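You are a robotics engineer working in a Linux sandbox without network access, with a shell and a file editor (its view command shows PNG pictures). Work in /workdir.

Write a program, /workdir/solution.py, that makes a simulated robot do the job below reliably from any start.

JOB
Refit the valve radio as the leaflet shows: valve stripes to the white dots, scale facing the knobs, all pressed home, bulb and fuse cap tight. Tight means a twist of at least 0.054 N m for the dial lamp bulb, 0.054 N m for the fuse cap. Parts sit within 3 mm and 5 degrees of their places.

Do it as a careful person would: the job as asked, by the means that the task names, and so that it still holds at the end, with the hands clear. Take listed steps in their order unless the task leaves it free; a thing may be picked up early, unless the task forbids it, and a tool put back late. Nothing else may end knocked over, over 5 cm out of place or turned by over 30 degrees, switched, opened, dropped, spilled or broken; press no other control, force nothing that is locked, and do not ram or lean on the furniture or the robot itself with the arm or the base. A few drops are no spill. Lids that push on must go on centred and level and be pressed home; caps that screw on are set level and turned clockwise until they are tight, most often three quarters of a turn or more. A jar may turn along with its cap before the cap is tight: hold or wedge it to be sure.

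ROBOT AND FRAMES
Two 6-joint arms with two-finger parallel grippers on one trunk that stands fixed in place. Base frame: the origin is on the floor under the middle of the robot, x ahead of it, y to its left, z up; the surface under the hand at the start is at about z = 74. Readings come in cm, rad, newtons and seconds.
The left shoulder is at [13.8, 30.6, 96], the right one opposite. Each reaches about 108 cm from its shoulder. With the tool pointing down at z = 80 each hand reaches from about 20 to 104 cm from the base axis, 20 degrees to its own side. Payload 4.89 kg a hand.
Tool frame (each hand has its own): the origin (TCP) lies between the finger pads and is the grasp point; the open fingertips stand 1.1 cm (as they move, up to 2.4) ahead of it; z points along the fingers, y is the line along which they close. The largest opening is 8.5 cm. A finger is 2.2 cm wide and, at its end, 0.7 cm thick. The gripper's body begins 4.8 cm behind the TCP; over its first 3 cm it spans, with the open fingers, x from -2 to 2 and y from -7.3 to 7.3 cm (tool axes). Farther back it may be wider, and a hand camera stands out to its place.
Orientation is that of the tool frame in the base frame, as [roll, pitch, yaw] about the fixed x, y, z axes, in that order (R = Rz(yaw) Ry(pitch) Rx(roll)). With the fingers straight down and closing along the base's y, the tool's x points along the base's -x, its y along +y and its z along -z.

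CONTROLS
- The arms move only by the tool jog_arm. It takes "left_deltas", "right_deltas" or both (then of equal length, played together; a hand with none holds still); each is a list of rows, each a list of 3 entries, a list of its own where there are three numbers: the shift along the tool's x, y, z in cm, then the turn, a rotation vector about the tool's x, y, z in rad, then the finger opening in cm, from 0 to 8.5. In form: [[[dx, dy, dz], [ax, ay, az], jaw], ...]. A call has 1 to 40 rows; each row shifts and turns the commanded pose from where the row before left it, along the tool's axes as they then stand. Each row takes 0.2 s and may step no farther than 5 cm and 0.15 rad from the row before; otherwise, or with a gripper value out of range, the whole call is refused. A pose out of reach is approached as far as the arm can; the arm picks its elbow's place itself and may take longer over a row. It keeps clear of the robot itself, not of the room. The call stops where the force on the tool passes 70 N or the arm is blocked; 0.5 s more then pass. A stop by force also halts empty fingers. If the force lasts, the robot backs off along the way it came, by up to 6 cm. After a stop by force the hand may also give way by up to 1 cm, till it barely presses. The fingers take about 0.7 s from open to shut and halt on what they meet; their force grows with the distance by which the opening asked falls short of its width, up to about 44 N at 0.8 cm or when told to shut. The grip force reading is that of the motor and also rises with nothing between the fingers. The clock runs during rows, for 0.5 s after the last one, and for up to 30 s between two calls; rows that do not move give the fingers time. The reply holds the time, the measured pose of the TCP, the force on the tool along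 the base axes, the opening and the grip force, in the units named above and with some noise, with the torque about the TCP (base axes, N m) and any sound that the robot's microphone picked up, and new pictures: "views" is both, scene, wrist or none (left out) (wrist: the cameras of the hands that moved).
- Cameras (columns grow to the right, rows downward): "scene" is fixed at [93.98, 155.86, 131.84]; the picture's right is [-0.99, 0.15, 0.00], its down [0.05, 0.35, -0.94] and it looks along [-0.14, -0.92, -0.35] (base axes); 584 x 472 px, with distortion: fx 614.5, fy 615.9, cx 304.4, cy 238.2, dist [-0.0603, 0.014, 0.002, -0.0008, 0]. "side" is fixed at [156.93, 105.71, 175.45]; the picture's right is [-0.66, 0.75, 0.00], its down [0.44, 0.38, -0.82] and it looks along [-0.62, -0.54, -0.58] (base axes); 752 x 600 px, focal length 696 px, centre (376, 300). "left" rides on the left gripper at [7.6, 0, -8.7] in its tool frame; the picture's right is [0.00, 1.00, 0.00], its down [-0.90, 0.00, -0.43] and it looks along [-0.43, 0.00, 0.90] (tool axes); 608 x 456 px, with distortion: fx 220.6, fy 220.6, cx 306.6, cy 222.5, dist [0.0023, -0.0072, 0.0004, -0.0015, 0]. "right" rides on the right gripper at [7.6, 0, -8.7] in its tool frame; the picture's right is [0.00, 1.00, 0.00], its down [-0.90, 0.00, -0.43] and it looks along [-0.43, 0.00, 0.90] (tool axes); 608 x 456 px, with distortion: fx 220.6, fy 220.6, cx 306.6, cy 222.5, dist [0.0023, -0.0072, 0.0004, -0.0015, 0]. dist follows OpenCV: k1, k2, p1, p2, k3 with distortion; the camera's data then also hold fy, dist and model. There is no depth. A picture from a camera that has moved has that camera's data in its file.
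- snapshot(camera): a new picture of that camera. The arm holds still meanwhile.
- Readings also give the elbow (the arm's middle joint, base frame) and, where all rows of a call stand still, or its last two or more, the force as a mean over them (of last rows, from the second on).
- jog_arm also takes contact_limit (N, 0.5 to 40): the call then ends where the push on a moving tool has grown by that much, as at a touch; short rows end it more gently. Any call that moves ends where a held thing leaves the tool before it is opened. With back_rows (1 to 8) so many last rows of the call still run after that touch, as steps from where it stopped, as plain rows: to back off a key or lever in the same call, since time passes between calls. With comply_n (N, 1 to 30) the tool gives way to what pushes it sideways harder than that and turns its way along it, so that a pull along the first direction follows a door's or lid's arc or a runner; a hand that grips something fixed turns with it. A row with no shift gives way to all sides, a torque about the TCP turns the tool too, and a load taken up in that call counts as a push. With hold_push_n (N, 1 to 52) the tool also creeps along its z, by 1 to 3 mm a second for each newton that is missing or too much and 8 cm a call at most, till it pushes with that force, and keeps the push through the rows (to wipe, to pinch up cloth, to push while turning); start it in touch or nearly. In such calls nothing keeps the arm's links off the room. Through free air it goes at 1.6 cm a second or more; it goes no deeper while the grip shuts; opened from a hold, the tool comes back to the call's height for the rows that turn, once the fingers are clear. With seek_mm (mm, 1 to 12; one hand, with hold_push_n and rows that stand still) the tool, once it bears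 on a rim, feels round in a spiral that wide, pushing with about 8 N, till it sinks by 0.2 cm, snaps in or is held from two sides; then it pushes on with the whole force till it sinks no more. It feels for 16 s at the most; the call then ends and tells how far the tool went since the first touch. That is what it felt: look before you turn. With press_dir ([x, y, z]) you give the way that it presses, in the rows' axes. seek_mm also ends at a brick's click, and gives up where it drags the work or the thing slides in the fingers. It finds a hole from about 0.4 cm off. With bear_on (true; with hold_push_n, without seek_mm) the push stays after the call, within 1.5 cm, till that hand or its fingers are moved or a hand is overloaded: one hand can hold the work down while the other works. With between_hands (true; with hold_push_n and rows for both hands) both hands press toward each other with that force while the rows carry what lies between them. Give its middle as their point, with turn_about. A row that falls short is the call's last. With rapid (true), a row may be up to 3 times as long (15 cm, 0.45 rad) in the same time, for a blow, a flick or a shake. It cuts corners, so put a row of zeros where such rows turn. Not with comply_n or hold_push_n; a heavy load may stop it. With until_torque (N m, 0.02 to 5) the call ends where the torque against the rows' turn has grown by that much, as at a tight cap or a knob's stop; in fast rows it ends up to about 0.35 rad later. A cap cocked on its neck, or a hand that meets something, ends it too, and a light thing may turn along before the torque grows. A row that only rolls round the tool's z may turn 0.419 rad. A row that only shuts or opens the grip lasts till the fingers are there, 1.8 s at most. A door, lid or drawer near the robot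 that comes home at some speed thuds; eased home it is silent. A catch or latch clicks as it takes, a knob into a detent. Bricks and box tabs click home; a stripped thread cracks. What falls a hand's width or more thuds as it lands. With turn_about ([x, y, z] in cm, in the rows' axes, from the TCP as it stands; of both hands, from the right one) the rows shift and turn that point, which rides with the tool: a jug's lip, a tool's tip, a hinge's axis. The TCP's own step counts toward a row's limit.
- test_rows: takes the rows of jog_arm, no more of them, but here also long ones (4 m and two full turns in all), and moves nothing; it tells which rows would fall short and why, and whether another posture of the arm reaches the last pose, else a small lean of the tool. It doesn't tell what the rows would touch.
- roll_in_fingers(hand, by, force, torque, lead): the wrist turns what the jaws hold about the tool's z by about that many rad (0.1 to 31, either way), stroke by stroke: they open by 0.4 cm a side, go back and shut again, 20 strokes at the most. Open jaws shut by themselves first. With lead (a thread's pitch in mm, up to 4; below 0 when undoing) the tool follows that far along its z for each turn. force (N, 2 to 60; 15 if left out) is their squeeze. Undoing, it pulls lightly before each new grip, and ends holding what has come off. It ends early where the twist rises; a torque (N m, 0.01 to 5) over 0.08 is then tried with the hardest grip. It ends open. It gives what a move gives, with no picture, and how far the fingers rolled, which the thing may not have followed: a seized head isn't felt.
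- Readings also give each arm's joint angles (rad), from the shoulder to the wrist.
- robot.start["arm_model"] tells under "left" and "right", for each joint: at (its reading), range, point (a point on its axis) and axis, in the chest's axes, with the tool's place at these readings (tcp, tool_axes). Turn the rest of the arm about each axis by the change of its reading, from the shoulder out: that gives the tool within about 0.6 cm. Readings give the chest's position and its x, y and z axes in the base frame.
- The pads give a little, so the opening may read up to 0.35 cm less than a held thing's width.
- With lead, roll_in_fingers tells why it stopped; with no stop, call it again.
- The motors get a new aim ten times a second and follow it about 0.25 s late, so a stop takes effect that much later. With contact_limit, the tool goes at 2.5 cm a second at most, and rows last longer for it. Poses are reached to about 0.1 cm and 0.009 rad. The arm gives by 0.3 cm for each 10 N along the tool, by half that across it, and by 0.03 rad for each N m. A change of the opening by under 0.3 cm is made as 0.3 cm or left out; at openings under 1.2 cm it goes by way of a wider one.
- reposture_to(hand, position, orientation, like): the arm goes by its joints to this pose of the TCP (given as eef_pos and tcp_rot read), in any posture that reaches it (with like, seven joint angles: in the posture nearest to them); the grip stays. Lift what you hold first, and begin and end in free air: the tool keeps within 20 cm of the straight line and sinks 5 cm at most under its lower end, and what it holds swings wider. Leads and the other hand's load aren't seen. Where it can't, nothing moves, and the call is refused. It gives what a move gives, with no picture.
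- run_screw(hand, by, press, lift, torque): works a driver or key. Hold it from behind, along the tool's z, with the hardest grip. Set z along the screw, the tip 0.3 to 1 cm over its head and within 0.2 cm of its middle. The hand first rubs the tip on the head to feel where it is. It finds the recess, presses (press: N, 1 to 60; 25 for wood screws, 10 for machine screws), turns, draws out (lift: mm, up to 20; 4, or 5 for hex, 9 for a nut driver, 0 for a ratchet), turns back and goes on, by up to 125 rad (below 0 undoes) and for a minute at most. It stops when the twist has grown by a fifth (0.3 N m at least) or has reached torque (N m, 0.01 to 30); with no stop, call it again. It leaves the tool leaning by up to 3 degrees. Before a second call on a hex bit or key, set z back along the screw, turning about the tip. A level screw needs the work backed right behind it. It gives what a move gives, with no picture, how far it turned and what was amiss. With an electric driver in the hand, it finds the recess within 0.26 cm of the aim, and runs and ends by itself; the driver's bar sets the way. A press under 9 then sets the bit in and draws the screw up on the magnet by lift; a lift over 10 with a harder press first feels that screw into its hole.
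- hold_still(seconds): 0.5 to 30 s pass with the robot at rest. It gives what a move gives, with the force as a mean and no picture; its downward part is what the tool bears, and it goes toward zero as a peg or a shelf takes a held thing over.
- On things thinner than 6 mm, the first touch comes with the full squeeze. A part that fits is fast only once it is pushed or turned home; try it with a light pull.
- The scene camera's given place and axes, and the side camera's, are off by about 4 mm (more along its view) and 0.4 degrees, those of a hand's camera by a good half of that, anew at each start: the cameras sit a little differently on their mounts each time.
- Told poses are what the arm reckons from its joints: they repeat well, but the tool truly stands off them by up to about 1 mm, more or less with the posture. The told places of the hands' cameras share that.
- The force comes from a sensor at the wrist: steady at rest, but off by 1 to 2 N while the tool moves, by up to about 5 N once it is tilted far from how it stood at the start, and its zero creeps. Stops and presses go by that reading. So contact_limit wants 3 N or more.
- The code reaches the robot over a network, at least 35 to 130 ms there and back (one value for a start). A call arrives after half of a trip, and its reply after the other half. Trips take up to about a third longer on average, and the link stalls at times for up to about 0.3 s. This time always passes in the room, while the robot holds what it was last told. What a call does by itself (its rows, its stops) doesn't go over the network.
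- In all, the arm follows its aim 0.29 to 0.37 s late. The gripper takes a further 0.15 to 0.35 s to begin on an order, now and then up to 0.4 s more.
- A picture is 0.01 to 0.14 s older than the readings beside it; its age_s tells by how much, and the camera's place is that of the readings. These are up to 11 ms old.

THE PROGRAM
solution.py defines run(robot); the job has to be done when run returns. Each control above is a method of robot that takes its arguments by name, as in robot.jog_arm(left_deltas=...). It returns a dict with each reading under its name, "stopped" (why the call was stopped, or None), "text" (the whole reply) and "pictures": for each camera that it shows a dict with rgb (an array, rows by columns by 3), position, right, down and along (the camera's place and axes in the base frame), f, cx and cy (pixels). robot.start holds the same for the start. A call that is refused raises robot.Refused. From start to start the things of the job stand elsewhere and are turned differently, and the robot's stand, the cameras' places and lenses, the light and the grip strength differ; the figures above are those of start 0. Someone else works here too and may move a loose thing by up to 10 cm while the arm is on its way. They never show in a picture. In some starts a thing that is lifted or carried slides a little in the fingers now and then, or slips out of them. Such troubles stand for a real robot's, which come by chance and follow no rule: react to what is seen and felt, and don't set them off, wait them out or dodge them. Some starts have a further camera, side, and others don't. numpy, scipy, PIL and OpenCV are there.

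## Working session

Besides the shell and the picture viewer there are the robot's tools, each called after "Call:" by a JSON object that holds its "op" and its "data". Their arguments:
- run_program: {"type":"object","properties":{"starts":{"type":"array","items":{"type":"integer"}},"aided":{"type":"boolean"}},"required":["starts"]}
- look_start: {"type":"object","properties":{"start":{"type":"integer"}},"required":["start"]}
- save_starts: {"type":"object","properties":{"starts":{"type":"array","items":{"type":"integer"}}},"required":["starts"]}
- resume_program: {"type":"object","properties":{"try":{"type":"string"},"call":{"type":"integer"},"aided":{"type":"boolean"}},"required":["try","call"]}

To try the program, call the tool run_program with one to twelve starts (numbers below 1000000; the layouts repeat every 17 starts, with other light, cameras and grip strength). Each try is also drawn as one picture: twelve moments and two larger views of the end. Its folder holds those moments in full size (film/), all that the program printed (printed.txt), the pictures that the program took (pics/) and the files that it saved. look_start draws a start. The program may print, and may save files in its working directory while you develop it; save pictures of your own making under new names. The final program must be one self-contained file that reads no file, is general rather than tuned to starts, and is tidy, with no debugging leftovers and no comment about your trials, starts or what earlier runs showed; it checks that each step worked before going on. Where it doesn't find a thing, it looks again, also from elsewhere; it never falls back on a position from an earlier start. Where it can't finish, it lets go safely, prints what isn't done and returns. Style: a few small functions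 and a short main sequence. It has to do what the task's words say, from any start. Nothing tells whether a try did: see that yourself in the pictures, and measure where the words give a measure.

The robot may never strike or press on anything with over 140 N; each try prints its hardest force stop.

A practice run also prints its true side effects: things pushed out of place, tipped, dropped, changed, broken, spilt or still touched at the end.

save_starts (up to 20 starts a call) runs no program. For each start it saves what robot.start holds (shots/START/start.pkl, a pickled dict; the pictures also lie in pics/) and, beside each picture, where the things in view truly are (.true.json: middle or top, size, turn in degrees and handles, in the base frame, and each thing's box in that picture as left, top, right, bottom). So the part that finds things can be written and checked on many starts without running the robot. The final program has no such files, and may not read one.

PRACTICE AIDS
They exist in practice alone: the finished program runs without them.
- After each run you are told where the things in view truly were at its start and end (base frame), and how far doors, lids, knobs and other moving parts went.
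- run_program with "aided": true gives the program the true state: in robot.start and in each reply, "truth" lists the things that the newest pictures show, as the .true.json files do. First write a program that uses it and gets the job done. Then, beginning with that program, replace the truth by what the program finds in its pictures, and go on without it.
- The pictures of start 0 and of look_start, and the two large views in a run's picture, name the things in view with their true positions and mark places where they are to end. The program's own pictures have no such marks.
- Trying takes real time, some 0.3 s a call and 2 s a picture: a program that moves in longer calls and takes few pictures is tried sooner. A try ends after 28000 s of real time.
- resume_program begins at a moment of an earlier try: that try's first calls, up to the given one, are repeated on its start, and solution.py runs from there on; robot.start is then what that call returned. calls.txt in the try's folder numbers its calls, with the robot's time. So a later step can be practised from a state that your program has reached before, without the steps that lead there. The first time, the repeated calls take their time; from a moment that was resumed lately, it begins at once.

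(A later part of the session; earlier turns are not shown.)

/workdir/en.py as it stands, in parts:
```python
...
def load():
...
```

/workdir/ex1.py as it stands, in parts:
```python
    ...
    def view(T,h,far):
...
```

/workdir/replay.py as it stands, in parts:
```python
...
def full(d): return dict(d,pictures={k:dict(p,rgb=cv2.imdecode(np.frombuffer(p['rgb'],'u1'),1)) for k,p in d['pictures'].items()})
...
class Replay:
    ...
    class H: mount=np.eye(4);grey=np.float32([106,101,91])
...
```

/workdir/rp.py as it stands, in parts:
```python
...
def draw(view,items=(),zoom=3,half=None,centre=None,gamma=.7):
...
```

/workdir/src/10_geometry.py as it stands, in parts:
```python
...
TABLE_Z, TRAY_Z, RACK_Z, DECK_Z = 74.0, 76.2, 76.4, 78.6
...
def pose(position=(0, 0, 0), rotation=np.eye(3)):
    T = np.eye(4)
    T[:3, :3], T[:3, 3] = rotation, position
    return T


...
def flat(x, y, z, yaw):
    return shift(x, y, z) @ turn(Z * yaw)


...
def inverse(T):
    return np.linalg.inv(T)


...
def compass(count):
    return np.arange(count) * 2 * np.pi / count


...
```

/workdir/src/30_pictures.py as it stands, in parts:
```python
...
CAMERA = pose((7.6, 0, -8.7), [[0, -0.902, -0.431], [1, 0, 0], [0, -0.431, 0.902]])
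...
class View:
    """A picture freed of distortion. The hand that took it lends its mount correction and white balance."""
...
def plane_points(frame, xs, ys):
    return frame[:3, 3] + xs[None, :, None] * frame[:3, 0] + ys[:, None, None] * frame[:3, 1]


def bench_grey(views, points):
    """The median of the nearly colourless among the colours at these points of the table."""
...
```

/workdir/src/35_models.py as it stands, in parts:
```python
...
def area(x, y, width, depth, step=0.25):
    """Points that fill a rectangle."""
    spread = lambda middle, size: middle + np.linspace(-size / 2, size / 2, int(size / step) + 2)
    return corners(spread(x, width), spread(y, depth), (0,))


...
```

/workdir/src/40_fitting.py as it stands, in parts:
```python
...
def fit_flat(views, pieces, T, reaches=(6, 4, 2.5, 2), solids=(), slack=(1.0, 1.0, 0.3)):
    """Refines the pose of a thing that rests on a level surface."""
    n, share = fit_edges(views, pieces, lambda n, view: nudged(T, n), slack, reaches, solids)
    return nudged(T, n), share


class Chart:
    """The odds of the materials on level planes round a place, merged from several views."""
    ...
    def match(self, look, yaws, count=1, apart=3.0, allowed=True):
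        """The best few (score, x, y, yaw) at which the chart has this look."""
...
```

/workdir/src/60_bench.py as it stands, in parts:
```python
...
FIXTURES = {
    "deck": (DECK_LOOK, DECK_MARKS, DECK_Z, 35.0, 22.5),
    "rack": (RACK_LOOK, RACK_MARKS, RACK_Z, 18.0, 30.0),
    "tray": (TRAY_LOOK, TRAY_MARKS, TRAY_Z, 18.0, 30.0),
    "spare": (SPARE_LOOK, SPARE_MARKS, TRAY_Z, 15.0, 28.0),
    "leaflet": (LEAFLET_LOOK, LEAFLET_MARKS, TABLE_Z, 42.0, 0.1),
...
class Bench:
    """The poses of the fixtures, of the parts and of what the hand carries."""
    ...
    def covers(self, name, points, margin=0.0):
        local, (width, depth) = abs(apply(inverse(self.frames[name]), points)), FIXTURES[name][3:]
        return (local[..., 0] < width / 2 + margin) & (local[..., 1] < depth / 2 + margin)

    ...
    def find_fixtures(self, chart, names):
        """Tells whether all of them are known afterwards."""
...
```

```bash
cd /workdir; cat src/25_hand.py src/30_pictures.py
```

```text
# ---------------------------------------------------------------- moving one hand

def between(A, B, step=4.5, angle=0.14):
    """Poses on the straight way from A (left out) to B."""
    distance, turned = gap(A, B)
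    count = int(max(1, np.ceil(distance / step), np.ceil(turned / angle)))
    rotation = rotvec(inverse(A) @ B)
    shares = np.arange(1, count + 1) / count
    return [pose(A[:3, 3] + (B - A)[:3, 3] * k, (A @ turn(rotation * k))[:3, :3]) for k in shares]


class Hand:
    """One arm with its latest readings. jaw is the opening asked for; snaps counts the parts heard to snap in."""

    def __init__(self, robot, name):
        self.robot, self.name, self.side = robot, name, 1 if name == "left" else -1
        self.mount, self.grey = np.eye(4), None
        self.snaps = 0
        self.read(robot.start)
        self.jaw, self.zero = self.opening, (self.force, self.torque)

    def read(self, reply):
        self.reply = reply
        self.stopped = reply.get("stopped") or ("out of reach" if "out of reach" in reply["text"] else "")
        self.snaps += "snap" in "".join(line for line in reply["text"].splitlines() if line.startswith("heard"))
        reading = lambda key: np.array(reply[f"{self.name}_{key}"], float)
        self.tool = pose(reading("eef_pos"), Rotation.from_euler("xyz", reading("tcp_rot")).as_matrix())
        self.opening, self.squeeze = float(reading("opening")), float(reading("grasp_force"))
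        self.force, self.torque = reading("wrist_force"), reading("torque")

    def order(self, control, **arguments):
        try:
            self.read(getattr(self.robot, control)(**arguments))
        except self.robot.Refused as refusal:
            raise Trouble(f"the robot refused a move ({refusal})") from refusal
        if "leant on" in self.reply["text"]:
            self.read(self.robot.jog_arm(**{f"{self.name}_deltas": self.rows([shift(z=1.5) @ self.tool])}))
            raise Trouble("the arm touched something")

    def rows(self, poses):
        steps = [inverse(A) @ B for A, B in zip([self.tool] + poses, poses)]
        return [[step[:3, 3].tolist(), rotvec(step).tolist(), min(float(self.jaw), 8.5)] for step in steps]

    def play(self, poses, **options):
        """Runs the tool through the poses; tells whether it got through without a stop."""
        poses = [T for A, B in zip([self.tool] + poses, poses) for T in between(A, B, 4.9, 0.148)]
        rows = self.rows(poses)
        for first in range(0, len(rows), 40):
            self.order("jog_arm", **{f"{self.name}_deltas": rows[first:first + 40]}, **options)
            if self.stopped:
                return False
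        return True

    def line(self, goal, step=4.5, rest=0, **options):
        return self.play(between(self.tool, goal, step) + [goal] * rest, **options)

    def settle(self, goal):
        """Takes out what is left of the way to the goal."""
        for _ in range(3):
            distance, angle = gap(self.tool, goal)
            if distance < 0.06 and angle < 0.004:
                break
            self.line(pose(0.75 * goal[:3, 3] + 0.25 * self.tool[:3, 3], goal[:3, :3]), rest=1)

    def grip(self, jaw):
        self.jaw = max(jaw, 0.0)
        self.play([self.tool])

    def roll(self, angle):
        """One stroke of a screwing turn; gives how far the fingers got."""
        self.order("roll_in_fingers", hand=self.name, by=angle, force=20, torque=0.07, lead=2)
        return self.reply["fingers rolled"]

    def tare(self):
        """Takes the readings at rest as those of a tool that touches nothing."""
        self.order("hold_still", seconds=0.5)
        self.zero = self.force, self.torque

    def bear(self, poses, force, **options):
        """Runs through the poses while pushing straight down."""
        down = (-self.tool[2, :3]).tolist()
        return self.play(poses, hold_push_n=max(1.0, force + self.zero[0][2]), press_dir=down, **options)

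    def seek(self):
        """Feels round for a hole under the held part; gives how far the tool sank after its first touch."""
        self.bear([self.tool] * 3, 10, seek_mm=4)
        return -self.reply.get(f"the {self.name} tool went since the first touch", (0, 0, 0))[2]

    def look(self):
        picture = self.robot.snapshot(camera=self.name)["pictures"][self.name]
        return View(picture, self, self.tool, self.opening)


# ---------------------------------------------------------------- pictures

CAMERA = pose((7.6, 0, -8.7), [[0, -0.902, -0.431], [1, 0, 0], [0, -0.431, 0.902]])


def fingertip(opening):
    """How far the fingertips stand ahead of the TCP."""
    return np.sqrt(5.75 ** 2 - (opening / 2 - 0.57) ** 2) - 3.3


def corners(x, y, z):
    return np.array(list(itertools.product(x, y, z)), float)


def gripper_pieces(opening):
    """The gripper as convex pieces in the tool frame, slightly too large."""
    y, tip = opening / 2, fingertip(opening)
    pad = np.r_[corners((-1.2, 1.2), (y - 0.1, y + 0.95), (tip - 3.9, tip + 0.1)),
                corners((-1.0, 1.0), (y + 1.6,), (tip - 0.8, tip - 3.9))]
    link = np.r_[corners((-1.5, 1.5), (y, y + 1.5), (tip - 3.3,)), corners((-1.5, 1.5), (y + 3.4,), (tip - 4.6,)),
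                 corners((-2.1, 2.1), (y - 0.2,), (tip - 4.0,)), corners((-2.1, 2.1), (0.5, 7.2), (-7.5, -9.0))]
    palm = corners((-3.3, 3.3), (-3.5, 3.5), (-6.0, -9.0))
    return [pad, link, pad * [1, -1, 1], link * [1, -1, 1], palm]


class View:
    """A picture freed of distortion. The hand that took it lends its mount correction and white balance."""

    def __init__(self, picture, hand, tool, opening):
        self.hand, self.tool, self.opening = hand, tool, opening
        self.told = pose(picture["position"], np.c_[picture["right"], picture["down"], picture["along"]])
        self.focal = np.array([picture["f"], picture.get("fy", picture["f"])])
        self.centre = np.array([picture["cx"], picture["cy"]])
        K = np.array([[self.focal[0], 0, self.centre[0]], [0, self.focal[1], self.centre[1]], [0, 0, 1]])
        raw = np.asarray(picture["rgb"], np.float32)
        maps = cv2.initUndistortRectifyMap(K, np.asarray(picture.get("dist", np.zeros(5)), float), None, K,
                                           raw.shape[1::-1], cv2.CV_32FC1)
        self.rgb = cv2.remap(raw, *maps, cv2.INTER_CUBIC, borderMode=cv2.BORDER_REPLICATE)
        self.rgb = cv2.GaussianBlur(self.rgb, (0, 0), 0.55).clip(0, 255)
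        self.hidden = np.ones(raw.shape[:2], np.uint8)
        self.hidden[4:-4, 4:-4] = 0
        for piece in gripper_pieces(opening):
            fill(self.hidden, self.project(apply(tool, piece)), 1)

    @property
    def camera(self):
        return self.told @ self.hand.mount

    def project(self, points):
        camera = self.camera
        local = (points - camera[:3, 3]) @ camera[:3, :3]
        return local[..., :2] / np.maximum(local[..., 2:], 0.3) * self.focal + self.centre

    def on_level(self, pixels, z):
        """Where the rays of these pixels meet the level z."""
        camera = self.camera
        rays = np.c_[(np.asarray(pixels) - self.centre) / self.focal, np.ones(len(pixels))] @ camera[:3, :3].T
        return camera[:3, 3] + rays * ((z - camera[2, 3]) / np.minimum(rays[:, 2:], -1e-3))

    def shows(self, pixels):
        return sample(self.hidden, pixels, outside=1) == 0

    def tones(self, pixels):
        """Log brightness, redness and yellowness at these pixels, all zero for the bench's grey."""
        logs = np.log((sample(self.rgb, pixels) / self.hand.grey + 0.12) / 1.12)
        return logs @ np.float32([[1 / 3, 1, 0.5], [1 / 3, -1, 0.5], [1 / 3, 0, -1]])


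def fill(image, pixels, value):
    hull = cv2.convexHull(np.round(np.clip(pixels, -5000, 5000) * 16).astype(np.int32))
    cv2.fillConvexPoly(image, hull, value, shift=4)


def sample(image, pixels, outside=0):
    """The picture's values at any array of pixel positions."""
    rows = np.asarray(pixels, np.float32).reshape(-1, 2)
    padded = np.pad(rows, ((0, 256 - len(rows) % 256), (0, 0))).reshape(-1, 256, 2)
    values = cv2.remap(image, padded, None, cv2.INTER_LINEAR, borderValue=(outside,) * 4)
    return values.reshape(-1, *image.shape[2:])[:len(rows)].reshape(pixels.shape[:-1] + image.shape[2:])


def plane_points(frame, xs, ys):
    return frame[:3, 3] + xs[None, :, None] * frame[:3, 0] + ys[:, None, None] * frame[:3, 1]


def bench_grey(views, points):
    """The median of the nearly colourless among the colours at these points of the table."""
    projected = [(view, view.project(points)) for view in views]
    pixels = np.concatenate([sample(view.rgb, at)[view.shows(at)] for view, at in projected]) + 1
    grey = np.median(pixels, 0)
    for width in (0.25, 0.12, 0.06):
        ratio = np.log(pixels / grey)
        grey = np.median(pixels[(np.ptp(ratio, axis=1) < width) & (abs(ratio[:, 1]) < 0.5)], 0)
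    return grey


# For each material: the spreads of its redness and yellowness, and a line of its tones from shaded to lit.
COLOURS = {
    "table": ((0.016, 0.02), (-0.55, 0.0, 0.01), (0.15, 0.0, 0.0)),
    "paper": ((0.016, 0.02), (0.15, 0.012, 0.035), (0.6, 0.012, 0.035)),
    "wood": ((0.03, 0.04), (-0.6, 0.22, 0.42), (0.4, 0.18, 0.39)),
    "black": ((0.035, 0.045), (-1.7, 0.05, 0.08), (-0.6, 0.01, -0.02)),
    "dusk": ((0.045, 0.09), (-1.8, 0.22, 0.44), (-1.0, 0.18, 0.33)),
    "grey": ((0.016, 0.018), (-0.3, -0.023, -0.055), (0.25, -0.033, -0.072)),
    "silver": ((0.02, 0.025), (0.35, -0.016, -0.04), (0.7, -0.02, -0.065), (0.95, -0.055, -0.14)),
    "brass": ((0.02, 0.04), (-0.2, 0.07, 0.26), (0.6, 0.04, 0.15)),
    "ochre": ((0.025, 0.07), (-0.5, 0.17, 0.65), (0.3, 0.14, 0.58)),
    "brown": ((0.045, 0.06), (-1.05, 0.35, 0.58), (-0.8, 0.32, 0.34), (-0.15, 0.14, 0.08)),
    "red": ((0.1, 0.09), (-1.8, 0.85, 0.48), (-0.9, 0.97, 0.61), (-0.45, 0.98, 0.57), (0.0, 0.65, 0.33)),
    "gold": ((0.03, 0.11), (-0.9, 0.21, 0.98), (0.3, 0.17, 0.93)),
    "amber": ((0.035, 0.2), (-0.5, 0.31, 1.0), (0.35, 0.26, 0.85)),
    "blue": ((0.06, 0.07), (-1.05, -0.04, -0.24), (-0.4, -0.38, -0.7), (0.2, -0.2, -0.45)),
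    "green": ((0.08, 0.05), (-1.2, -0.32, 0.32), (-0.5, -0.5, 0.09), (0.3, -0.2, 0.0)),
}


def colour_odds(tones):
    """For each tone, the odds of the materials in COLOURS (last axis)."""
    likeness = []
    for spread, *line in COLOURS.values():
        scale, misses = np.float32([0.15, *spread]), []
        for start, end in zip(np.float32(line), np.float32(line[1:])):
            span, offset = (end - start) / scale, (tones - start) / scale
            miss = offset - np.clip(offset @ span / (span @ span), 0, 1)[..., None] * span
            misses.append(np.einsum("...i,...i", miss, miss))
        likeness.append((1 + np.min(misses, 0) / 6) ** -4)
    likeness = np.stack(likeness, -1)
    return likeness / (likeness.sum(-1, keepdims=True) + 0.01)


def odds_of(odds, materials):
    """The odds of any of the materials that the text names."""
    return sum(odds[..., list(COLOURS).index(name)].astype(np.float32) for name in materials.split())
```

```bash
cd /workdir; cat src/70_handling.py
```

```text
# ---------------------------------------------------------------- deciding where a part goes next

def seat_move(bench, part, options):
    """The best of the grasps with which the part can go straight into its seat."""
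    kind = part.kind
    if kind.symmetry and not part.roll_known:
        return None
    options = [grasp for grasp in options if grasp.firm]
    if kind.symmetry and not kind.square:
        stripe_hidden = lambda grasp: (1 + grasp.hold[1, 0]) / 2 if kind.symmetry == 1 else 0.0
        options = [replace(grasp, cost=grasp.cost + stripe_hidden(grasp))
                   for grasp in options if grasp.hold[2, 2] < -0.9]
    return next(pairings(bench.solids(part), bench.hand.side, part, options, bench.seats(part)), None)


def staging_move(bench, part, options, goals, onward, away, limit):
    """The best move to one of the goals. Its cost includes that of the onward moves, and must be below the limit."""
    side, solids, best, tried = bench.hand.side, bench.solids(part), None, []
    goals = [T for T in goals if away is None or np.linalg.norm(T[:3, 3] - away) > 12]
    goals = [T for T in goals if bench.has_room(part, T, -0.8)]
    costs = np.array([1 + 0.2 * max(0, np.linalg.norm((T[:3, 3] - shoulder(side))[:2]) - 82) for T in goals])
    for move in pairings(solids, side, part, options, goals, costs):
        if move.cost > limit or len(tried) > (5 if best else 14):
            break
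        if not any(move.goal is T for T in tried):
            tried.append(move.goal)
            here = part.T, part.roll_known
            part.T, part.roll_known = move.goal, True
            further = grasps(solids, side, part)
            after = next(filter(None, (step(bench, part, further) for step in onward)), None)
            part.T, part.roll_known = here
            if after and move.cost + after.cost < limit:
                best, limit = replace(move, cost=move.cost + after.cost), move.cost + after.cost - 0.3
    return best


def hole_move(bench, part, options, away=None, limit=20.0):
    """The same for standing the part in the rack or on the tray."""
    yaws = compass({"coil can": 4, "scale": 1}.get(part.name, 12))
    holes = [T @ turn(Z * yaw) for T in bench.stands(part) for yaw in yaws]
    if part.name == "capacitor" and not part.roll_known:
        options = [grasp for grasp in options if shows_pins(grasp)] or options
    return staging_move(bench, part, options, holes, [seat_move], away, limit)


def shows_pins(grasp):
    eye = apply(grasp.hold, CAMERA[:3, 3])
    return np.hypot(eye[0], eye[1]) > 1.6 * eye[2]


def rest_move(bench, part, options, T, away=None, limit=20.0):
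    """The same for putting the part, now at T, down elsewhere as it is. One on its head is laid on its side."""
    kind = part.kind
    if T[2, 2] < -0.9:
        ways = [lying(kind, 0, 0, 0, 0, roll) for roll in compass(4)]
    else:
        ways = [set_down(kind, pose(rotation=T[:3, :3]) @ shift(z=-kind.height / 2), 0)]
    goals = [flat(*spot, yaw) @ way for spot in bench.free_spots(part) for yaw in compass(12) for way in ways]
    return staging_move(bench, part, options, goals, [seat_move, hole_move], away, limit)


def next_move(bench, part, options, T, away=None):
    """The first move on the cheapest way to the part's seat, or away from that point, and whether it ends seated."""
    best = direct = seat_move(bench, part, options) if away is None else None
    if part.kind.pins or not best and not is_upright(T):
        best = hole_move(bench, part, options, away, best.cost - 1 if best else 20.0) or best
    if not (is_upright(T) and part.kind.pins):
        best = rest_move(bench, part, options, T, away, best.cost - 1.5 if best else 20.0) or best
    return best, best is direct


# ---------------------------------------------------------------- picking and placing

def close_in(bench, part, grasp, views):
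    """Brings the open fingers over the part and looks once more; tells whether the grasp still has room."""
    hand = bench.hand
    hand.jaw = grasp.width + 2 * grasp.slack
    travel(bench, backed_off(part.T @ grasp.hold, HOVER))
    view = hand.look()
    bench.track(view)
    solids = bench.around(part, part.T)
    T = refit(views + [view], part.kind, part.T, solids, rolling=False)[0]
    if gap(T, part.T)[0] > 0.6 or is_missing(view, part.kind, T, solids):
        raise Trouble("it is no longer where it was")
    part.T = T
    return approach_clearance(solids, hand.side, (T @ grasp.hold)[None], hand.jaw)[0] > -0.05


def take_hold(bench, part, grasp):
    """Comes down on the part gently and shuts the fingers; gives the tool's pose."""
    hand, tool = bench.hand, part.T @ grasp.hold
    part.tried += (tool,)
    hand.line(backed_off(tool, HOVER - 1), rest=1)
    hand.settle(backed_off(tool, HOVER - 1))
    near = backed_off(tool, 1.5)
    if hand.play(between(hand.tool, near, 0.5) + between(near, tool, 0.25), contact_limit=6):
        hand.settle(tool)
    short = gap(hand.tool, tool)[0]
    if short < 0.35:
        hand.grip(grasp.width - 1.2)
        if abs(hand.opening - grasp.width) <= min(0.5, 0.7 * grasp.width):
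            return backed_off(tool, short) if short > 0.1 else tool
    hand.grip(grasp.width + 2 * grasp.slack)
    bench.mirages.append((part.name, part.T))
    raise Trouble("the fingers did not close on it" if short < 0.35 else "the fingers met something on their way down")


def pick(bench, part, grasp):
    """Lifts the part; tells whether it came free."""
    hand, tool = bench.hand, take_hold(bench, part, grasp)
    bench.load, bench.grasp = part, replace(grasp, width=hand.opening, hold=inverse(part.T) @ tool, origin=tool)
    here, part.T = part.T, None
    if not hand.line(shift(z=1.6) @ tool, 0.3, contact_limit=10) and bench.is_holding():
        hand.line(tool, 0.3, contact_limit=6)
        let_go(bench, here)
        return False
    check_load(bench)
    hand.line(shift(z=HOVER) @ tool, 2.0)
    check_load(bench)
    return True


def check_load(bench):
    if not bench.is_holding():
        raise Trouble("it slipped out of the fingers")


def held_pose(view, kind, grasp):
    """Where the picture puts the held part, its height aside.

    It may have slid in the fingers, the way that is down now or that was down when it was taken."""
    start = view.tool @ inverse(grasp.hold)
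    pivot = aimed(apply(view.tool, Z * (fingertip(grasp.width) - 1)), start[:3, 2], view.tool[:3, 1])
    ray, was_down = unit(pivot[:3, 3] - view.camera[:3, 3]), view.tool[:3, :3] @ -grasp.origin[2, :3]
    ways, fits = [-Z, was_down] if was_down[2] > -0.9 else [-Z], []
    for length, way in [(0.0, Z), *itertools.product(np.arange(0.3, 1.6, 0.2), ways)]:
        slid = shift(*length * way) @ pivot
        place = lambda n, view=None: slid @ shift(*n[:3]) @ turn((n[3], n[4], 0)) @ inverse(pivot) @ start
        n = fit_edges([view], kind.pieces, place, (0.01, 0.015, 0.015, 0.005, 0.005), (3, 2))[0]
        doubt = 4 * n[:3] @ n[:3] + (length > 0) * (0.15 + 0.03 * length + 0.1 * (way @ ray) ** 8)
        fits.append((edge_support(view, kind.pieces, place(n)) - doubt, shift(z=-length * way[2]) @ place(n)))
    return max(fits, key=lambda fit: fit[0])[1]


def measure_load(bench):
    """Corrects the hold, and the near fixtures, by a picture."""
    hand, part, grasp = bench.hand, bench.load, bench.grasp
    view, kind = hand.look(), part.kind
    check_load(bench)
    if min(kind.half) > 0.7:
        T, roll = held_pose(view, kind, grasp), None
        if kind.symmetry and not kind.square and shows_pins(grasp):
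            roll = pin_roll([view], kind, T)
        elif kind.symmetry == 1:
            roll = stripe_roll([view], T)
        if roll is not None:
            T, part.roll_known = T @ turn(Z * roll), True
        grasp.hold = inverse(T) @ view.tool
    bench.track(view)


def let_go(bench, T):
    hand = bench.hand
    bench.load.T, bench.load.rating, bench.load = T, 1.0, None
    hand.grip(bench.grasp.width + 0.8)
    near = backed_off(hand.tool, 1.5)
    hand.play(between(hand.tool, near, 0.75) + between(near, backed_off(hand.tool, HOVER), 2.5))


def give_way(hand, force, torque, axis):
    """A small level move that eases the side force on the tool, and any twist about the upright through axis."""
    sideways = (0.02 * force[:2] * (abs(force[:2]) > 0.8)).clip(-0.08, 0.08)
    if axis is None:
        return shift(*sideways)
    twist = torque[2] + np.cross(hand.tool[:3, 3] - axis, force)[2] / 100
    twisted = abs(twist) > 0.04 + 0.1 * np.hypot(*hand.tool[:2, 2])
    return shift(*axis) @ flat(*sideways, 0, np.clip(0.1 * twist * twisted, -0.02, 0.02)) @ shift(*-axis)


def ease_down(hand, home, limit, rim=0.0, axis=None):
    """Lowers the tool toward the height home, giving way, till it snaps in or pushes with the limit.

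    It is slow near home, and at the height rim over home. Gives the height over home at which it ends, and the way
    from the TCP to where it then bears."""
    snaps, untouched = hand.snaps, True
    for count in range(70):
        force, torque, height = hand.force - hand.zero[0], hand.torque - hand.zero[1], hand.tool[2, 3] - home
        room = height if height < rim - 0.45 else height - rim
        if force[2] > limit or height < -0.7 or hand.snaps > snaps and force[2] > 10:
            break
        eased = give_way(hand, force, torque, axis) @ hand.tool
        if untouched and force[2] < 1.5 and room > 0.6:
            untouched = hand.line(shift(z=0.3 - room) @ eased, 0.2, rest=1, contact_limit=4)
        else:
            strained = count < 30 and (gap(eased, hand.tool)[1] > 0.01 or np.linalg.norm(force[:2]) > 4)
            step = 0.03 if strained else np.clip(0.025 * (limit + 1 - force[2]), 0.1, 0.25)
            hand.line(shift(z=-step) @ eased, rest=1)
    for _ in range(3):
        if hand.force[2] - hand.zero[0][2] > 4:
            hand.line(shift(z=0.028 * (hand.force[2] - hand.zero[0][2] - 2)) @ hand.tool, rest=1)
    return height, 100 * np.cross(Z, torque) / max(force[2], 1)


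def hover(hand, tool):
    """Brings the tool to the pose from above, or as near as it gets without touching, and zeroes the force there."""
    above = shift(z=max(0.0, hand.tool[2, 3] - tool[2, 3])) @ tool
    hand.tare()
    free = hand.force[2]
    if hand.play(between(hand.tool, above, 1.0) + between(above, tool, 0.3) + [tool], contact_limit=4):
        hand.settle(tool)
    else:
        hand.line(shift(z=0.4) @ hand.tool)
    hand.tare()
    for _ in range(3):
        if hand.force[2] > free + 1.2:
            hand.line(shift(z=0.3) @ hand.tool)
            hand.tare()


def feel_socket(bench, home):
    """Feels the pins into their holes, with a twist each way for a round part; tells whether they went in."""
    hand, kind = bench.hand, bench.load.kind
    sunk = hand.seek()
    level = max(hand.tool[2, 3] + sunk, home + bench.load.depth) - 0.42
    for twist in () if kind.square else (0.2, -0.4):
        if hand.tool[2, 3] > level:
            axis = shift(*(hand.tool @ inverse(bench.grasp.hold))[:3, 3])
            angles = np.linspace(0, twist, 1 + int(abs(twist) / 0.033))
            turns = [axis @ turn(Z * angle) @ inverse(axis) @ hand.tool for angle in angles]
            if not hand.bear([hand.tool] * 5 + turns, 9, until_torque=0.15) or hand.tool[2, 3] < level + 0.15:
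                hand.seek()
    return hand.tool[2, 3] < level


def probes(bench, goal, keyed):
    """Offsets (x, y, roll) to try in turn where the held part does not find its place at once."""
    kind, grasp = bench.load.kind, bench.grasp
    across = unit((goal @ grasp.hold)[:3, 1] * (1, 1, 0))
    along = np.cross(Z, across)
    sizes = [(along, 0.3), (across, 0.3)]
    if keyed and not kind.square:
        sizes = [(Z, roll) for roll in ((0.3,) if kind.symmetry == 1 else (0.4, 0.8, 1.2, 1.55))] + sizes
    if kind is KINDS["scale"]:
        sizes = [(across, 0.15), (along, 0.15)] + sizes
    if grasp.origin[2, :3] @ (goal @ grasp.hold)[2, :3] < 0.9:
        sizes += [(along, 0.75), (along, 1.2)]
    offsets = [sign * size * way for way, size in sizes for sign in (1, -1)]
    tools = np.array([nudged(goal, offset) @ grasp.hold for offset in offsets])
    room = approach_clearance(bench.solids(), bench.hand.side, shift(z=0.5) @ tools, grasp.width + 0.6)
    return [offset for offset, free in zip(offsets, room) if free > -0.1]


def feel_plain(hand, kind, home, depth, touch):
    """Lowers a part that has no pins to find; tells whether it went in, and where it bears if it didn't."""
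    snaps = hand.snaps
    height, lever = ease_down(hand, home, touch, depth)
    if -0.6 < height < depth - 0.45 or not depth or hand.snaps > snaps:
        return True, lever
    if height > 0 and kind is not KINDS["scale"]:
        hand.seek()
        return "sank" in hand.stopped and hand.tool[2, 3] > home - 0.6, lever
    return False, lever


def set_in(bench, goal, depth, free, touch, push):
    """Feels the held part into the place at goal, where a miss would stop it depth higher, and pushes it down.

    It may sit lower in the fingers than is known. The scale tries away from an end that is caught."""
    hand, kind, hold = bench.hand, bench.load.kind, bench.grasp.hold
    keyed = len(kind.pins) > 1 and bench.covers("deck", goal[:3, 3])
    home, offset, around = (goal @ hold)[2, 3], np.zeros(3), probes(bench, goal, keyed)
    for _ in range(len(around) + 4):
        hover(hand, shift(z=free) @ nudged(goal, offset) @ hold)
        is_in, lever = (feel_socket(bench, home), None) if keyed else feel_plain(hand, kind, home, depth, touch)
        check_load(bench)
        if is_in:
            ease_down(hand, home, push, axis=(hand.tool @ inverse(hold))[:3, 3] if keyed else None)
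            return
        free = max(free, hand.tool[2, 3] - home + 0.4)
        hand.line(shift(z=home + free - hand.tool[2, 3]) @ hand.tool, 0.5)
        if kind is KINDS["scale"] and abs(lever @ goal[:3, 0]) > 5:
            offset = offset - 0.14 * np.sign(lever @ goal[:3, 0]) * goal[:3, 0]
        elif around:
            offset = around.pop(0)
        else:
            break
    if bench.load.may_be_upended:
        bench.grasp.hold = upended(kind, np.eye(4)) @ hold
    raise Trouble("it did not go in")


def feel_for(bench, part, goal, to_seat):
    """The numbers for set_in: depth, free height, touch and push force."""
    if to_seat:
        push = 27 if bench.grasp.hold[2, 2] < -0.8 else 18
        return part.depth, part.free, part.touch, push if part.pressed else part.touch
    sunk = 4.3 if part.name == "scale" else bench.floor(goal[None, :3, 3])[0] - goal[2, 3]
    return (sunk, sunk + 0.4, 3, 3) if sunk > 0.5 else (0, 0.6, 2.2, 2.2)


def deliver(bench, move, to_seat, away=None):
    """Takes the held part to the move's goal, or to another if it turns out to sit otherwise in the fingers."""
    part, hand, solids = bench.load, bench.hand, bench.solids()
    for _ in range(3):
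        frame = "deck" if to_seat else "tray" if bench.covers("tray", move.goal[:3, 3]) else "rack"
        feel, local = feel_for(bench, part, move.goal, to_seat), inverse(bench.frames[frame]) @ move.goal
        travel(bench, shift(z=feel[1] + 1.7) @ move.goal @ bench.grasp.hold)
        if feel[0]:
            measure_load(bench)
        goal = bench.frames[frame] @ local
        if not part.kind.square and not (to_seat and part.kind.symmetry):
            goal = goal @ turn(Z * yaw_of(move.hold @ inverse(bench.grasp.hold)))
        tool = goal @ bench.grasp.hold
        room = approach_clearance(solids, hand.side, tool[None], move.width + 0.6)[0]
        if gap(tool, hand.tool)[1] < 0.3 and room > -0.1:
            part.tried += (tool,)
            set_in(bench, goal, *feel)
            let_go(bench, goal)
            return to_seat
        move, to_seat = next_move(bench, part, [bench.grasp], goal, away)
        if move is None:
            break
    raise Trouble("there is no place to which this hold can take it")


def put_back(bench):
    """Sets the held part down where it was taken from."""
    hand, part, grasp = bench.hand, bench.load, bench.grasp
    goal = grasp.origin @ inverse(grasp.hold)
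    feel = feel_for(bench, part, goal, gap(goal, bench.seats(part)[0])[0] < 1.5)
    travel(bench, shift(z=feel[1] + 1.7) @ grasp.origin)
    try:
        set_in(bench, goal, *feel)
    except Trouble:
        ease_down(hand, grasp.origin[2, 3], 3)
    let_go(bench, goal)


# ---------------------------------------------------------------- freeing a part that can't be grasped

def drag_spots(bench, part, start, stroke):
    """Where the fingertips may bear on the lying part's top, each with the tilts and the count of yaws to try there.

    Where the part's middle is out of reach, its end nearest to the shoulder will do."""
    kind, origin = part.kind, shoulder(bench.hand.side)
    low, high = kind.bands[0][1:] if kind.bands else (0, kind.height)
    points = apply(start, np.outer([(low + high) / 2 + 0.4 * (len(kind.bands) > 1), low + 0.7, high - 0.7], Z))
    points[:, 2] = 2 * points[:, 2] - bench.floor(points[0])
    if not kind.square and abs(unit(stroke) @ start[:3, 2]) < 0.5:
        points = points[:1] - unit(stroke) * min(0.5, np.linalg.norm(stroke) / 4)
    inward = 0.7 * kind.square * unit((origin - points[0]) * (1, 1, 0))
    nearest = min(points, key=lambda point: np.linalg.norm(point - origin))
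    return [(points[0], (0, 15, 30, 45), 24), (points[0] + inward, range(20, 62, 2), 96),
            (nearest + inward, range(30, 70, 2), 96)]


def drag_tool(bench, part, start, stroke):
    """A pose in which the shut fingertips bear on the part at start, and which stays clear over the stroke."""
    side, solids = bench.hand.side, bench.solids(part)
    for spot, tilts, yaws in drag_spots(bench, part, start, stroke):
        leans = [turn(Y * -np.radians(tilt)) @ turn(X * np.pi) @ shift(1.1 * (tilt > 0), 0, -fingertip(0))
                 @ turn(Z * camera) for tilt in tilts for camera in (0, np.pi)]
        tools = (np.array([flat(*spot, yaw) for yaw in compass(yaws)])[:, None] @ leans).reshape(-1, 4, 4)
        for share in (0, 0.5, 1):
            tools = tools[approach_clearance(solids, side, shift(*stroke * share - 0.15 * Z) @ tools, 0.0) > 0]
        if len(tools):
            room = np.minimum(*(approach_clearance(solids, side, at @ tools, 0.0) for at in (shift(), shift(*stroke))))
            costs = (np.arccos(-tools[:, 2, 2].clip(-1, 1)) + 0.3 * abs(tools[:, :3, 1] @ start[:3, 2])
                     + 2 * (0.5 - room).clip(0) + strain(backward(side, tools)[0]) / 3)
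            return tools[costs.argmin()]
    return None


def drag_ways(bench, part):
    """Lists of one or two straight legs, along and across the part or the rack, the shortest first."""
    own = np.arctan2(part.T[1, 2], part.T[0, 2])
    askew = (yaw_of(bench.frames["rack"]) - own + np.pi / 4) % (np.pi / 2) - np.pi / 4
    yaws = [own, own + askew] if abs(askew) > 0.03 and (part.kind.square or abs(askew) < 0.3) else [own]
    if part.kind.square:
        yaws += [yaw + np.pi / 2 for yaw in yaws]
    both_ways = lambda *lengths: [0] + [sign * length for length in lengths for sign in (1, -1)]
    steps = itertools.product(both_ways(0.8, 1.5, 2.5, 4), both_ways(1.5, 3, 5, 7, 10, 13, 16, 19, 22, 25))
    for (a, b), yaw in itertools.product(sorted(steps, key=lambda step: 2.5 * abs(step[0]) + abs(step[1]))[1:], yaws):
        across, along = a * heading(yaw + np.pi / 2), b * heading(yaw)
        yield from [[across, along], [along, across]] if a and b else [[across + along]]


def drag_stroke(part, leg, longest=10.0):
    """The tool's stroke and the part's shift for the beginning of a leg. A part that rolls goes half as far."""
    gearing = 1 if part.kind.square or abs(unit(leg) @ part.T[:3, 2]) > 0.5 else 2
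    result = leg * min(1, (longest if gearing == 1 else 1.6) / np.linalg.norm(leg))
    return gearing * result, result


def drag_plan(bench, part):
    """The tool's pose, its stroke and the part's shift for the first leg of the shortest drag that frees the part.

    Where the hand has no room for any whole leg, the beginning of one will do."""
    solids, moved, begun = bench.solids(part), lambda offset: shift(*offset) @ part.T, None
    has_room = functools.cache(lambda *offset: bench.has_room(part, moved(offset), 0.3))
    is_free = functools.cache(lambda *offset: any(
        grasp.slack > 0.3 for grasp in grasps(solids, bench.hand.side, replace(part, T=moved(offset)))))
    tool_for = functools.cache(lambda stop, stroke: drag_tool(bench, part, moved(stop), np.array(stroke)))

    def plan(stop, leg, *longest):
        stroke, result = drag_stroke(part, leg, *longest)
        tool = tool_for(tuple(stop), tuple(stroke))
        return None if tool is None else (tool, stroke, result)

    for legs in drag_ways(bench, part):
        stops = np.cumsum([0 * Z] + legs, 0)
        way = [T[:3, 3].round(1) for A, B in zip(stops, stops[1:]) for T in between(shift(*A), shift(*B), 1.5)]
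        if bench.on_table(part.middle + stops[-1]) and all(has_room(*offset) for offset in way) and is_free(*way[-1]):
            if all(map(plan, stops, legs)):
                return plan(stops[0], legs[0])
            if not begun and len(legs) == 1:
                begun = plan(stops[0], legs[0], 1.5)
    return begun


def drag(bench, part, tool, stroke, result):
    hand = bench.hand
    hand.jaw = 0.0
    travel(bench, shift(z=3) @ tool)
    hand.line(shift(z=0.6) @ tool, 1.0, rest=1)
    hand.tare()
    if hand.line(shift(z=-0.5) @ tool, 0.1, contact_limit=3):
        raise Trouble("the fingertips did not find it")
    end = shift(*stroke) @ hand.tool
    way = between(hand.tool, end, max(0.2, np.linalg.norm(stroke) / 30))
    hand.bear([hand.tool] * 3 + way + [end] * 2, 3.5)
    part.T, part.roll_known = shift(*result) @ part.T, False
    hand.play(between(hand.tool, shift(z=0.6) @ hand.tool, 0.2) + [shift(z=3) @ hand.tool])


def in_the_way(bench, part):
    """Of the loose parts round it not yet moved for it, the nearest that can be grasped, or else the nearest."""
    apart = lambda other: np.linalg.norm((other.middle - part.middle)[:2])
    others = sorted((other for other in bench.loose_parts(part, *part.cleared) if apart(other) < 25), key=apart)
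    if not others:
        raise Trouble("the fingers can't get at it")
    return next((other for other in others if grasps(bench.solids(other), bench.hand.side, other)), others[0])


def advance(bench, part, away=None):
    """Handles the part once: carries it on, drags it free or clears a neighbour away. Tells whether it is seated."""
    views = inspect(bench, part)
    for _ in range(3):
        options = grasps(bench.solids(part), bench.hand.side, part)
        move, to_seat = next_move(bench, part, options, part.T, away)
        if not move or close_in(bench, part, move, views):
            break
    if move and pick(bench, part, move):
        return deliver(bench, move, to_seat, away)
    if move and gap(part.T, bench.seats(part)[0])[0] > 1.0:
        raise Trouble("it is held fast")
    if move:
        return True
    plan = None if is_on_end(part.T) or len(options) > 30 else drag_plan(bench, part)
    if plan:
        drag(bench, part, *plan)
        return False
    if away is not None:
        raise Trouble("the fingers can't get at what is in its way")
    other = in_the_way(bench, part)
    before = other.middle
    advance(bench, other, part.middle)
    if np.linalg.norm(other.middle - before) > 10.5:
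        part.cleared += (other,)
    return False
```

```bash
cd /workdir; cat > fin.py <<'EOF'
"views of a final-build run from its pics folder"
from rp import *
import json,os
class HH:
    def __init__(s,name): s.name=name;s.side=1 if name=='left' else -1;s.mount=np.eye(4);s.grey=np.float32([106,101,91])
def files(run):
    fs=[f for f in glob.glob(run+'/pics/*.png') if ('left' in f or 'right' in f)]
    fs=sorted(fs,key=lambda f:int(os.path.basename(f).split('_')[0]))
    return [f for f in fs if int(os.path.basename(f).split('_')[0])>0]
def snaps(run):
    return [(int(l.split()[0]),float(l.split()[1])) for l in open(run+'/calls.txt') if 'snapshot' in l]
def fview(f,hands,opening=8.5):
    p=json.load(open(f[:-3]+'json'));p['rgb']=cv2.imread(f)[:,:,::-1]
    told=pose(p['position'],np.c_[p['right'],p['down'],p['along']])
    return View(p,hands['left' if 'left' in os.path.basename(f) else 'right'],told@inverse(CAMERA),opening)
EOF
cat > a112.py <<'EOF'
from fin import *
run='runs/036_start112';H={k:HH(k) for k in ('left','right')}
fs=files(run);S=snaps(run);print(len(fs),len(S))
V=[fview(f,H) for f in fs[:12]]
for v,s in zip(V,S): print(s,v.hand.name,v.tool[:3,3].round(1))
views=[]
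for k,h in ((0,H['right']),(2,H['left'])):
    views+=V[k:k+2]
    table = area(70, 30 * h.side, 50, 60, 1.0) + TABLE_Z * Z
    h.grey = 0.93 * bench_grey([view for view in views if view.hand is h], table);print(h.name,h.grey)
chart=Chart(views,(70,0),85,.5)
b=Bench(H['left'])
points = plane_points(np.eye(4), chart.xs, chart.ys)
for name in ('deck','rack','tray'):
    look, marks, z = FIXTURES[name][:3]
    allowed=np.full(points.shape[:2], True)
    for other in set(b.frames) - {name}: allowed &= ~b.covers(other, points, 5)
    m=chart.match(look, compass(90),4,8, allowed=allowed)
    for score,x,y,yaw in m:
        T,sh=fit_flat(chart.views, marks, flat(x, y, z, yaw));print(name,round(score,2),round(x,1),round(y,1),round(np.degrees(yaw)),'share',round(sh,2))
    b.find_fixtures(chart,(name,))
cv2.imwrite('/tmp/o.png',np.vstack([np.hstack([draw(v,zoom=1) for v in V[:2]]),np.hstack([draw(v,zoom=1) for v in V[2:4]])]))
EOF
python a112.py 2>&1 | tail -40; cat src/40_fitting.py | sed -n '/^class Chart/,$p'; grep -n "TRAY_LOOK" -A14 src/35_models.py | head -60
```

```text
1045 1045
(3, 4.5) right [ 48. -32. 116.]
(6, 8.0) right [ 78.  -36.2 116. ]
(9, 10.8) left [ 47.9  32.  116. ]
(12, 14.3) left [ 78.   36.  115.9]
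(16, 26.7) left [ 76.6  24.6 116.1]
(19, 31.4) left [ 76.7  24.5 115.9]
(21, 35.6) left [76.6 24.5 91.6]
(23, 39.5) left [76.6 24.5 91.6]
(25, 43.5) left [76.6 24.5 91.6]
(27, 47.8) left [106.8  60.3  95.6]
(29, 50.2) left [105.8  67.5  95. ]
(31, 52.8) left [95.6 87.7 95.1]
right [59.93 55.36 46.36]
left [90.82 93.76 87.96]
deck 1.14 76.5 24.5 224 share 0.71
deck 0.53 84.0 35.5 44 share 0.3
deck 0.48 75.5 14.0 224 share 0.18
deck 0.41 67.5 15.0 224 share 0.35
rack 0.83 94.0 51.0 224 share 0.82
rack 0.53 99.5 45.0 44 share 0.56
rack 0.46 88.0 56.5 228 share 0.51
rack 0.35 102.5 60.0 228 share 0.64
tray 0.64 55.0 -2.0 216 share 0.77
tray 0.64 105.0 69.5 312 share 0.4
tray 0.54 44.5 11.5 36 share 0.4
tray 0.52 97.0 78.0 44 share 0.3
class Chart:
    """The odds of the materials on level planes round a place, merged from several views."""

    def __init__(self, views, middle, reach, cell=0.25):
        self.views, self.cell, self.levels = views, cell, {}
        self.xs, self.ys = (middle[axis] + np.arange(-reach, reach, cell) for axis in range(2))

    def holds(self, T):
        return T is not None and self.xs[0] < T[0, 3] < self.xs[-1] and self.ys[0] < T[1, 3] < self.ys[-1]

    def odds(self, z, colour):
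        z = round(z, 1)
        if z not in self.levels:
            points = plane_points(shift(z=z), self.xs, self.ys).astype(np.float32)
            total = np.zeros(points.shape[:2] + (len(COLOURS),), np.float32)
            weights = np.full(points.shape[:2], 1e-3, np.float32)
            for view in self.views:
                rays, pixels = view.camera[:3, 3] - points, view.project(points)
                weight = (rays[..., 2] ** 2 / dot(rays, rays)) ** 4 * (30 / rays[..., 2]) ** 2
                seen = view.shows(pixels) & (weight > 0.003)
                if seen.any():
                    total[seen] += colour_odds(view.tones(pixels[seen])) * weight[seen, None]
                    weights[seen] += weight[seen]
            self.levels[z] = (total / weights[..., None]).astype(np.float16)
        return odds_of(self.levels[z], colour)

    def match(self, look, yaws, count=1, apart=3.0, allowed=True):
        """The best few (score, x, y, yaw) at which the chart has this look."""
        radius = int(max(np.linalg.norm(term[2], axis=1).max() for term in look) / self.cell) + 2
        maps = {term[:2]: self.odds(term[1], term[0]) for term in look}
        scores = []
        for yaw in yaws:
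            kernels = {key: np.zeros((2 * radius + 1,) * 2, np.float32) for key in maps}
            for colour, z, points, weight in look:
                column, row = np.round(apply(turn(Z * yaw), points)[:, :2] / self.cell + radius).astype(int).T
                np.add.at(kernels[colour, z], (row, column), weight / len(points))
            scores.append(sum(cv2.filter2D(maps[key], -1, kernel, borderType=cv2.BORDER_CONSTANT)
                              for key, kernel in kernels.items()))
        best, best_yaw = np.max(scores, 0), np.asarray(yaws)[np.argmax(scores, 0)]
        best[~np.broadcast_to(allowed, best.shape)] = -1
        found = []
        for _ in range(count):
            row, column = np.unravel_index(best.argmax(), best.shape)
            found.append((best[row, column], self.xs[column], self.ys[row], best_yaw[row, column]))
            best[np.hypot(*np.meshgrid(self.xs - self.xs[column], self.ys - self.ys[row])) < apart] = -1
        return found


157:TRAY_LOOK = wood_look(TRAY_Z, 18, 30) + [("wood", 78.0, spots(KNOB_PLACES + [CAP_PLACE], 0.9), -0.7),
158-                                         ("wood", TRAY_Z, area(-3.5, -5, 8, 4), 0.7)]
159-SPARE_LOOK, SPARE_MARKS = wood_look(TRAY_Z, 15, 28), [patch(0, 0, 15, 28)]
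160-
161-LEAFLET_SHEET = turn(X * np.radians(57))
162-LEAFLET_MARKS = [apply(LEAFLET_SHEET, patch(0, 15, 42, 30))]
163-LEAFLET_LOOK = ([("paper", TABLE_Z, area(0, 1.5, 40, 1), 1.0), ("paper", TABLE_Z, area(0, -2, 40, 1), -1.0)]
164-                + [("paper", TABLE_Z + z, area(side * x, 0.65 * z, 0.5, 1), weight)
165-                   for z in (0, 8, 16) for side in (1, -1) for x, weight in ((20, 0.15), (23, -0.15))])
166-
167-
```

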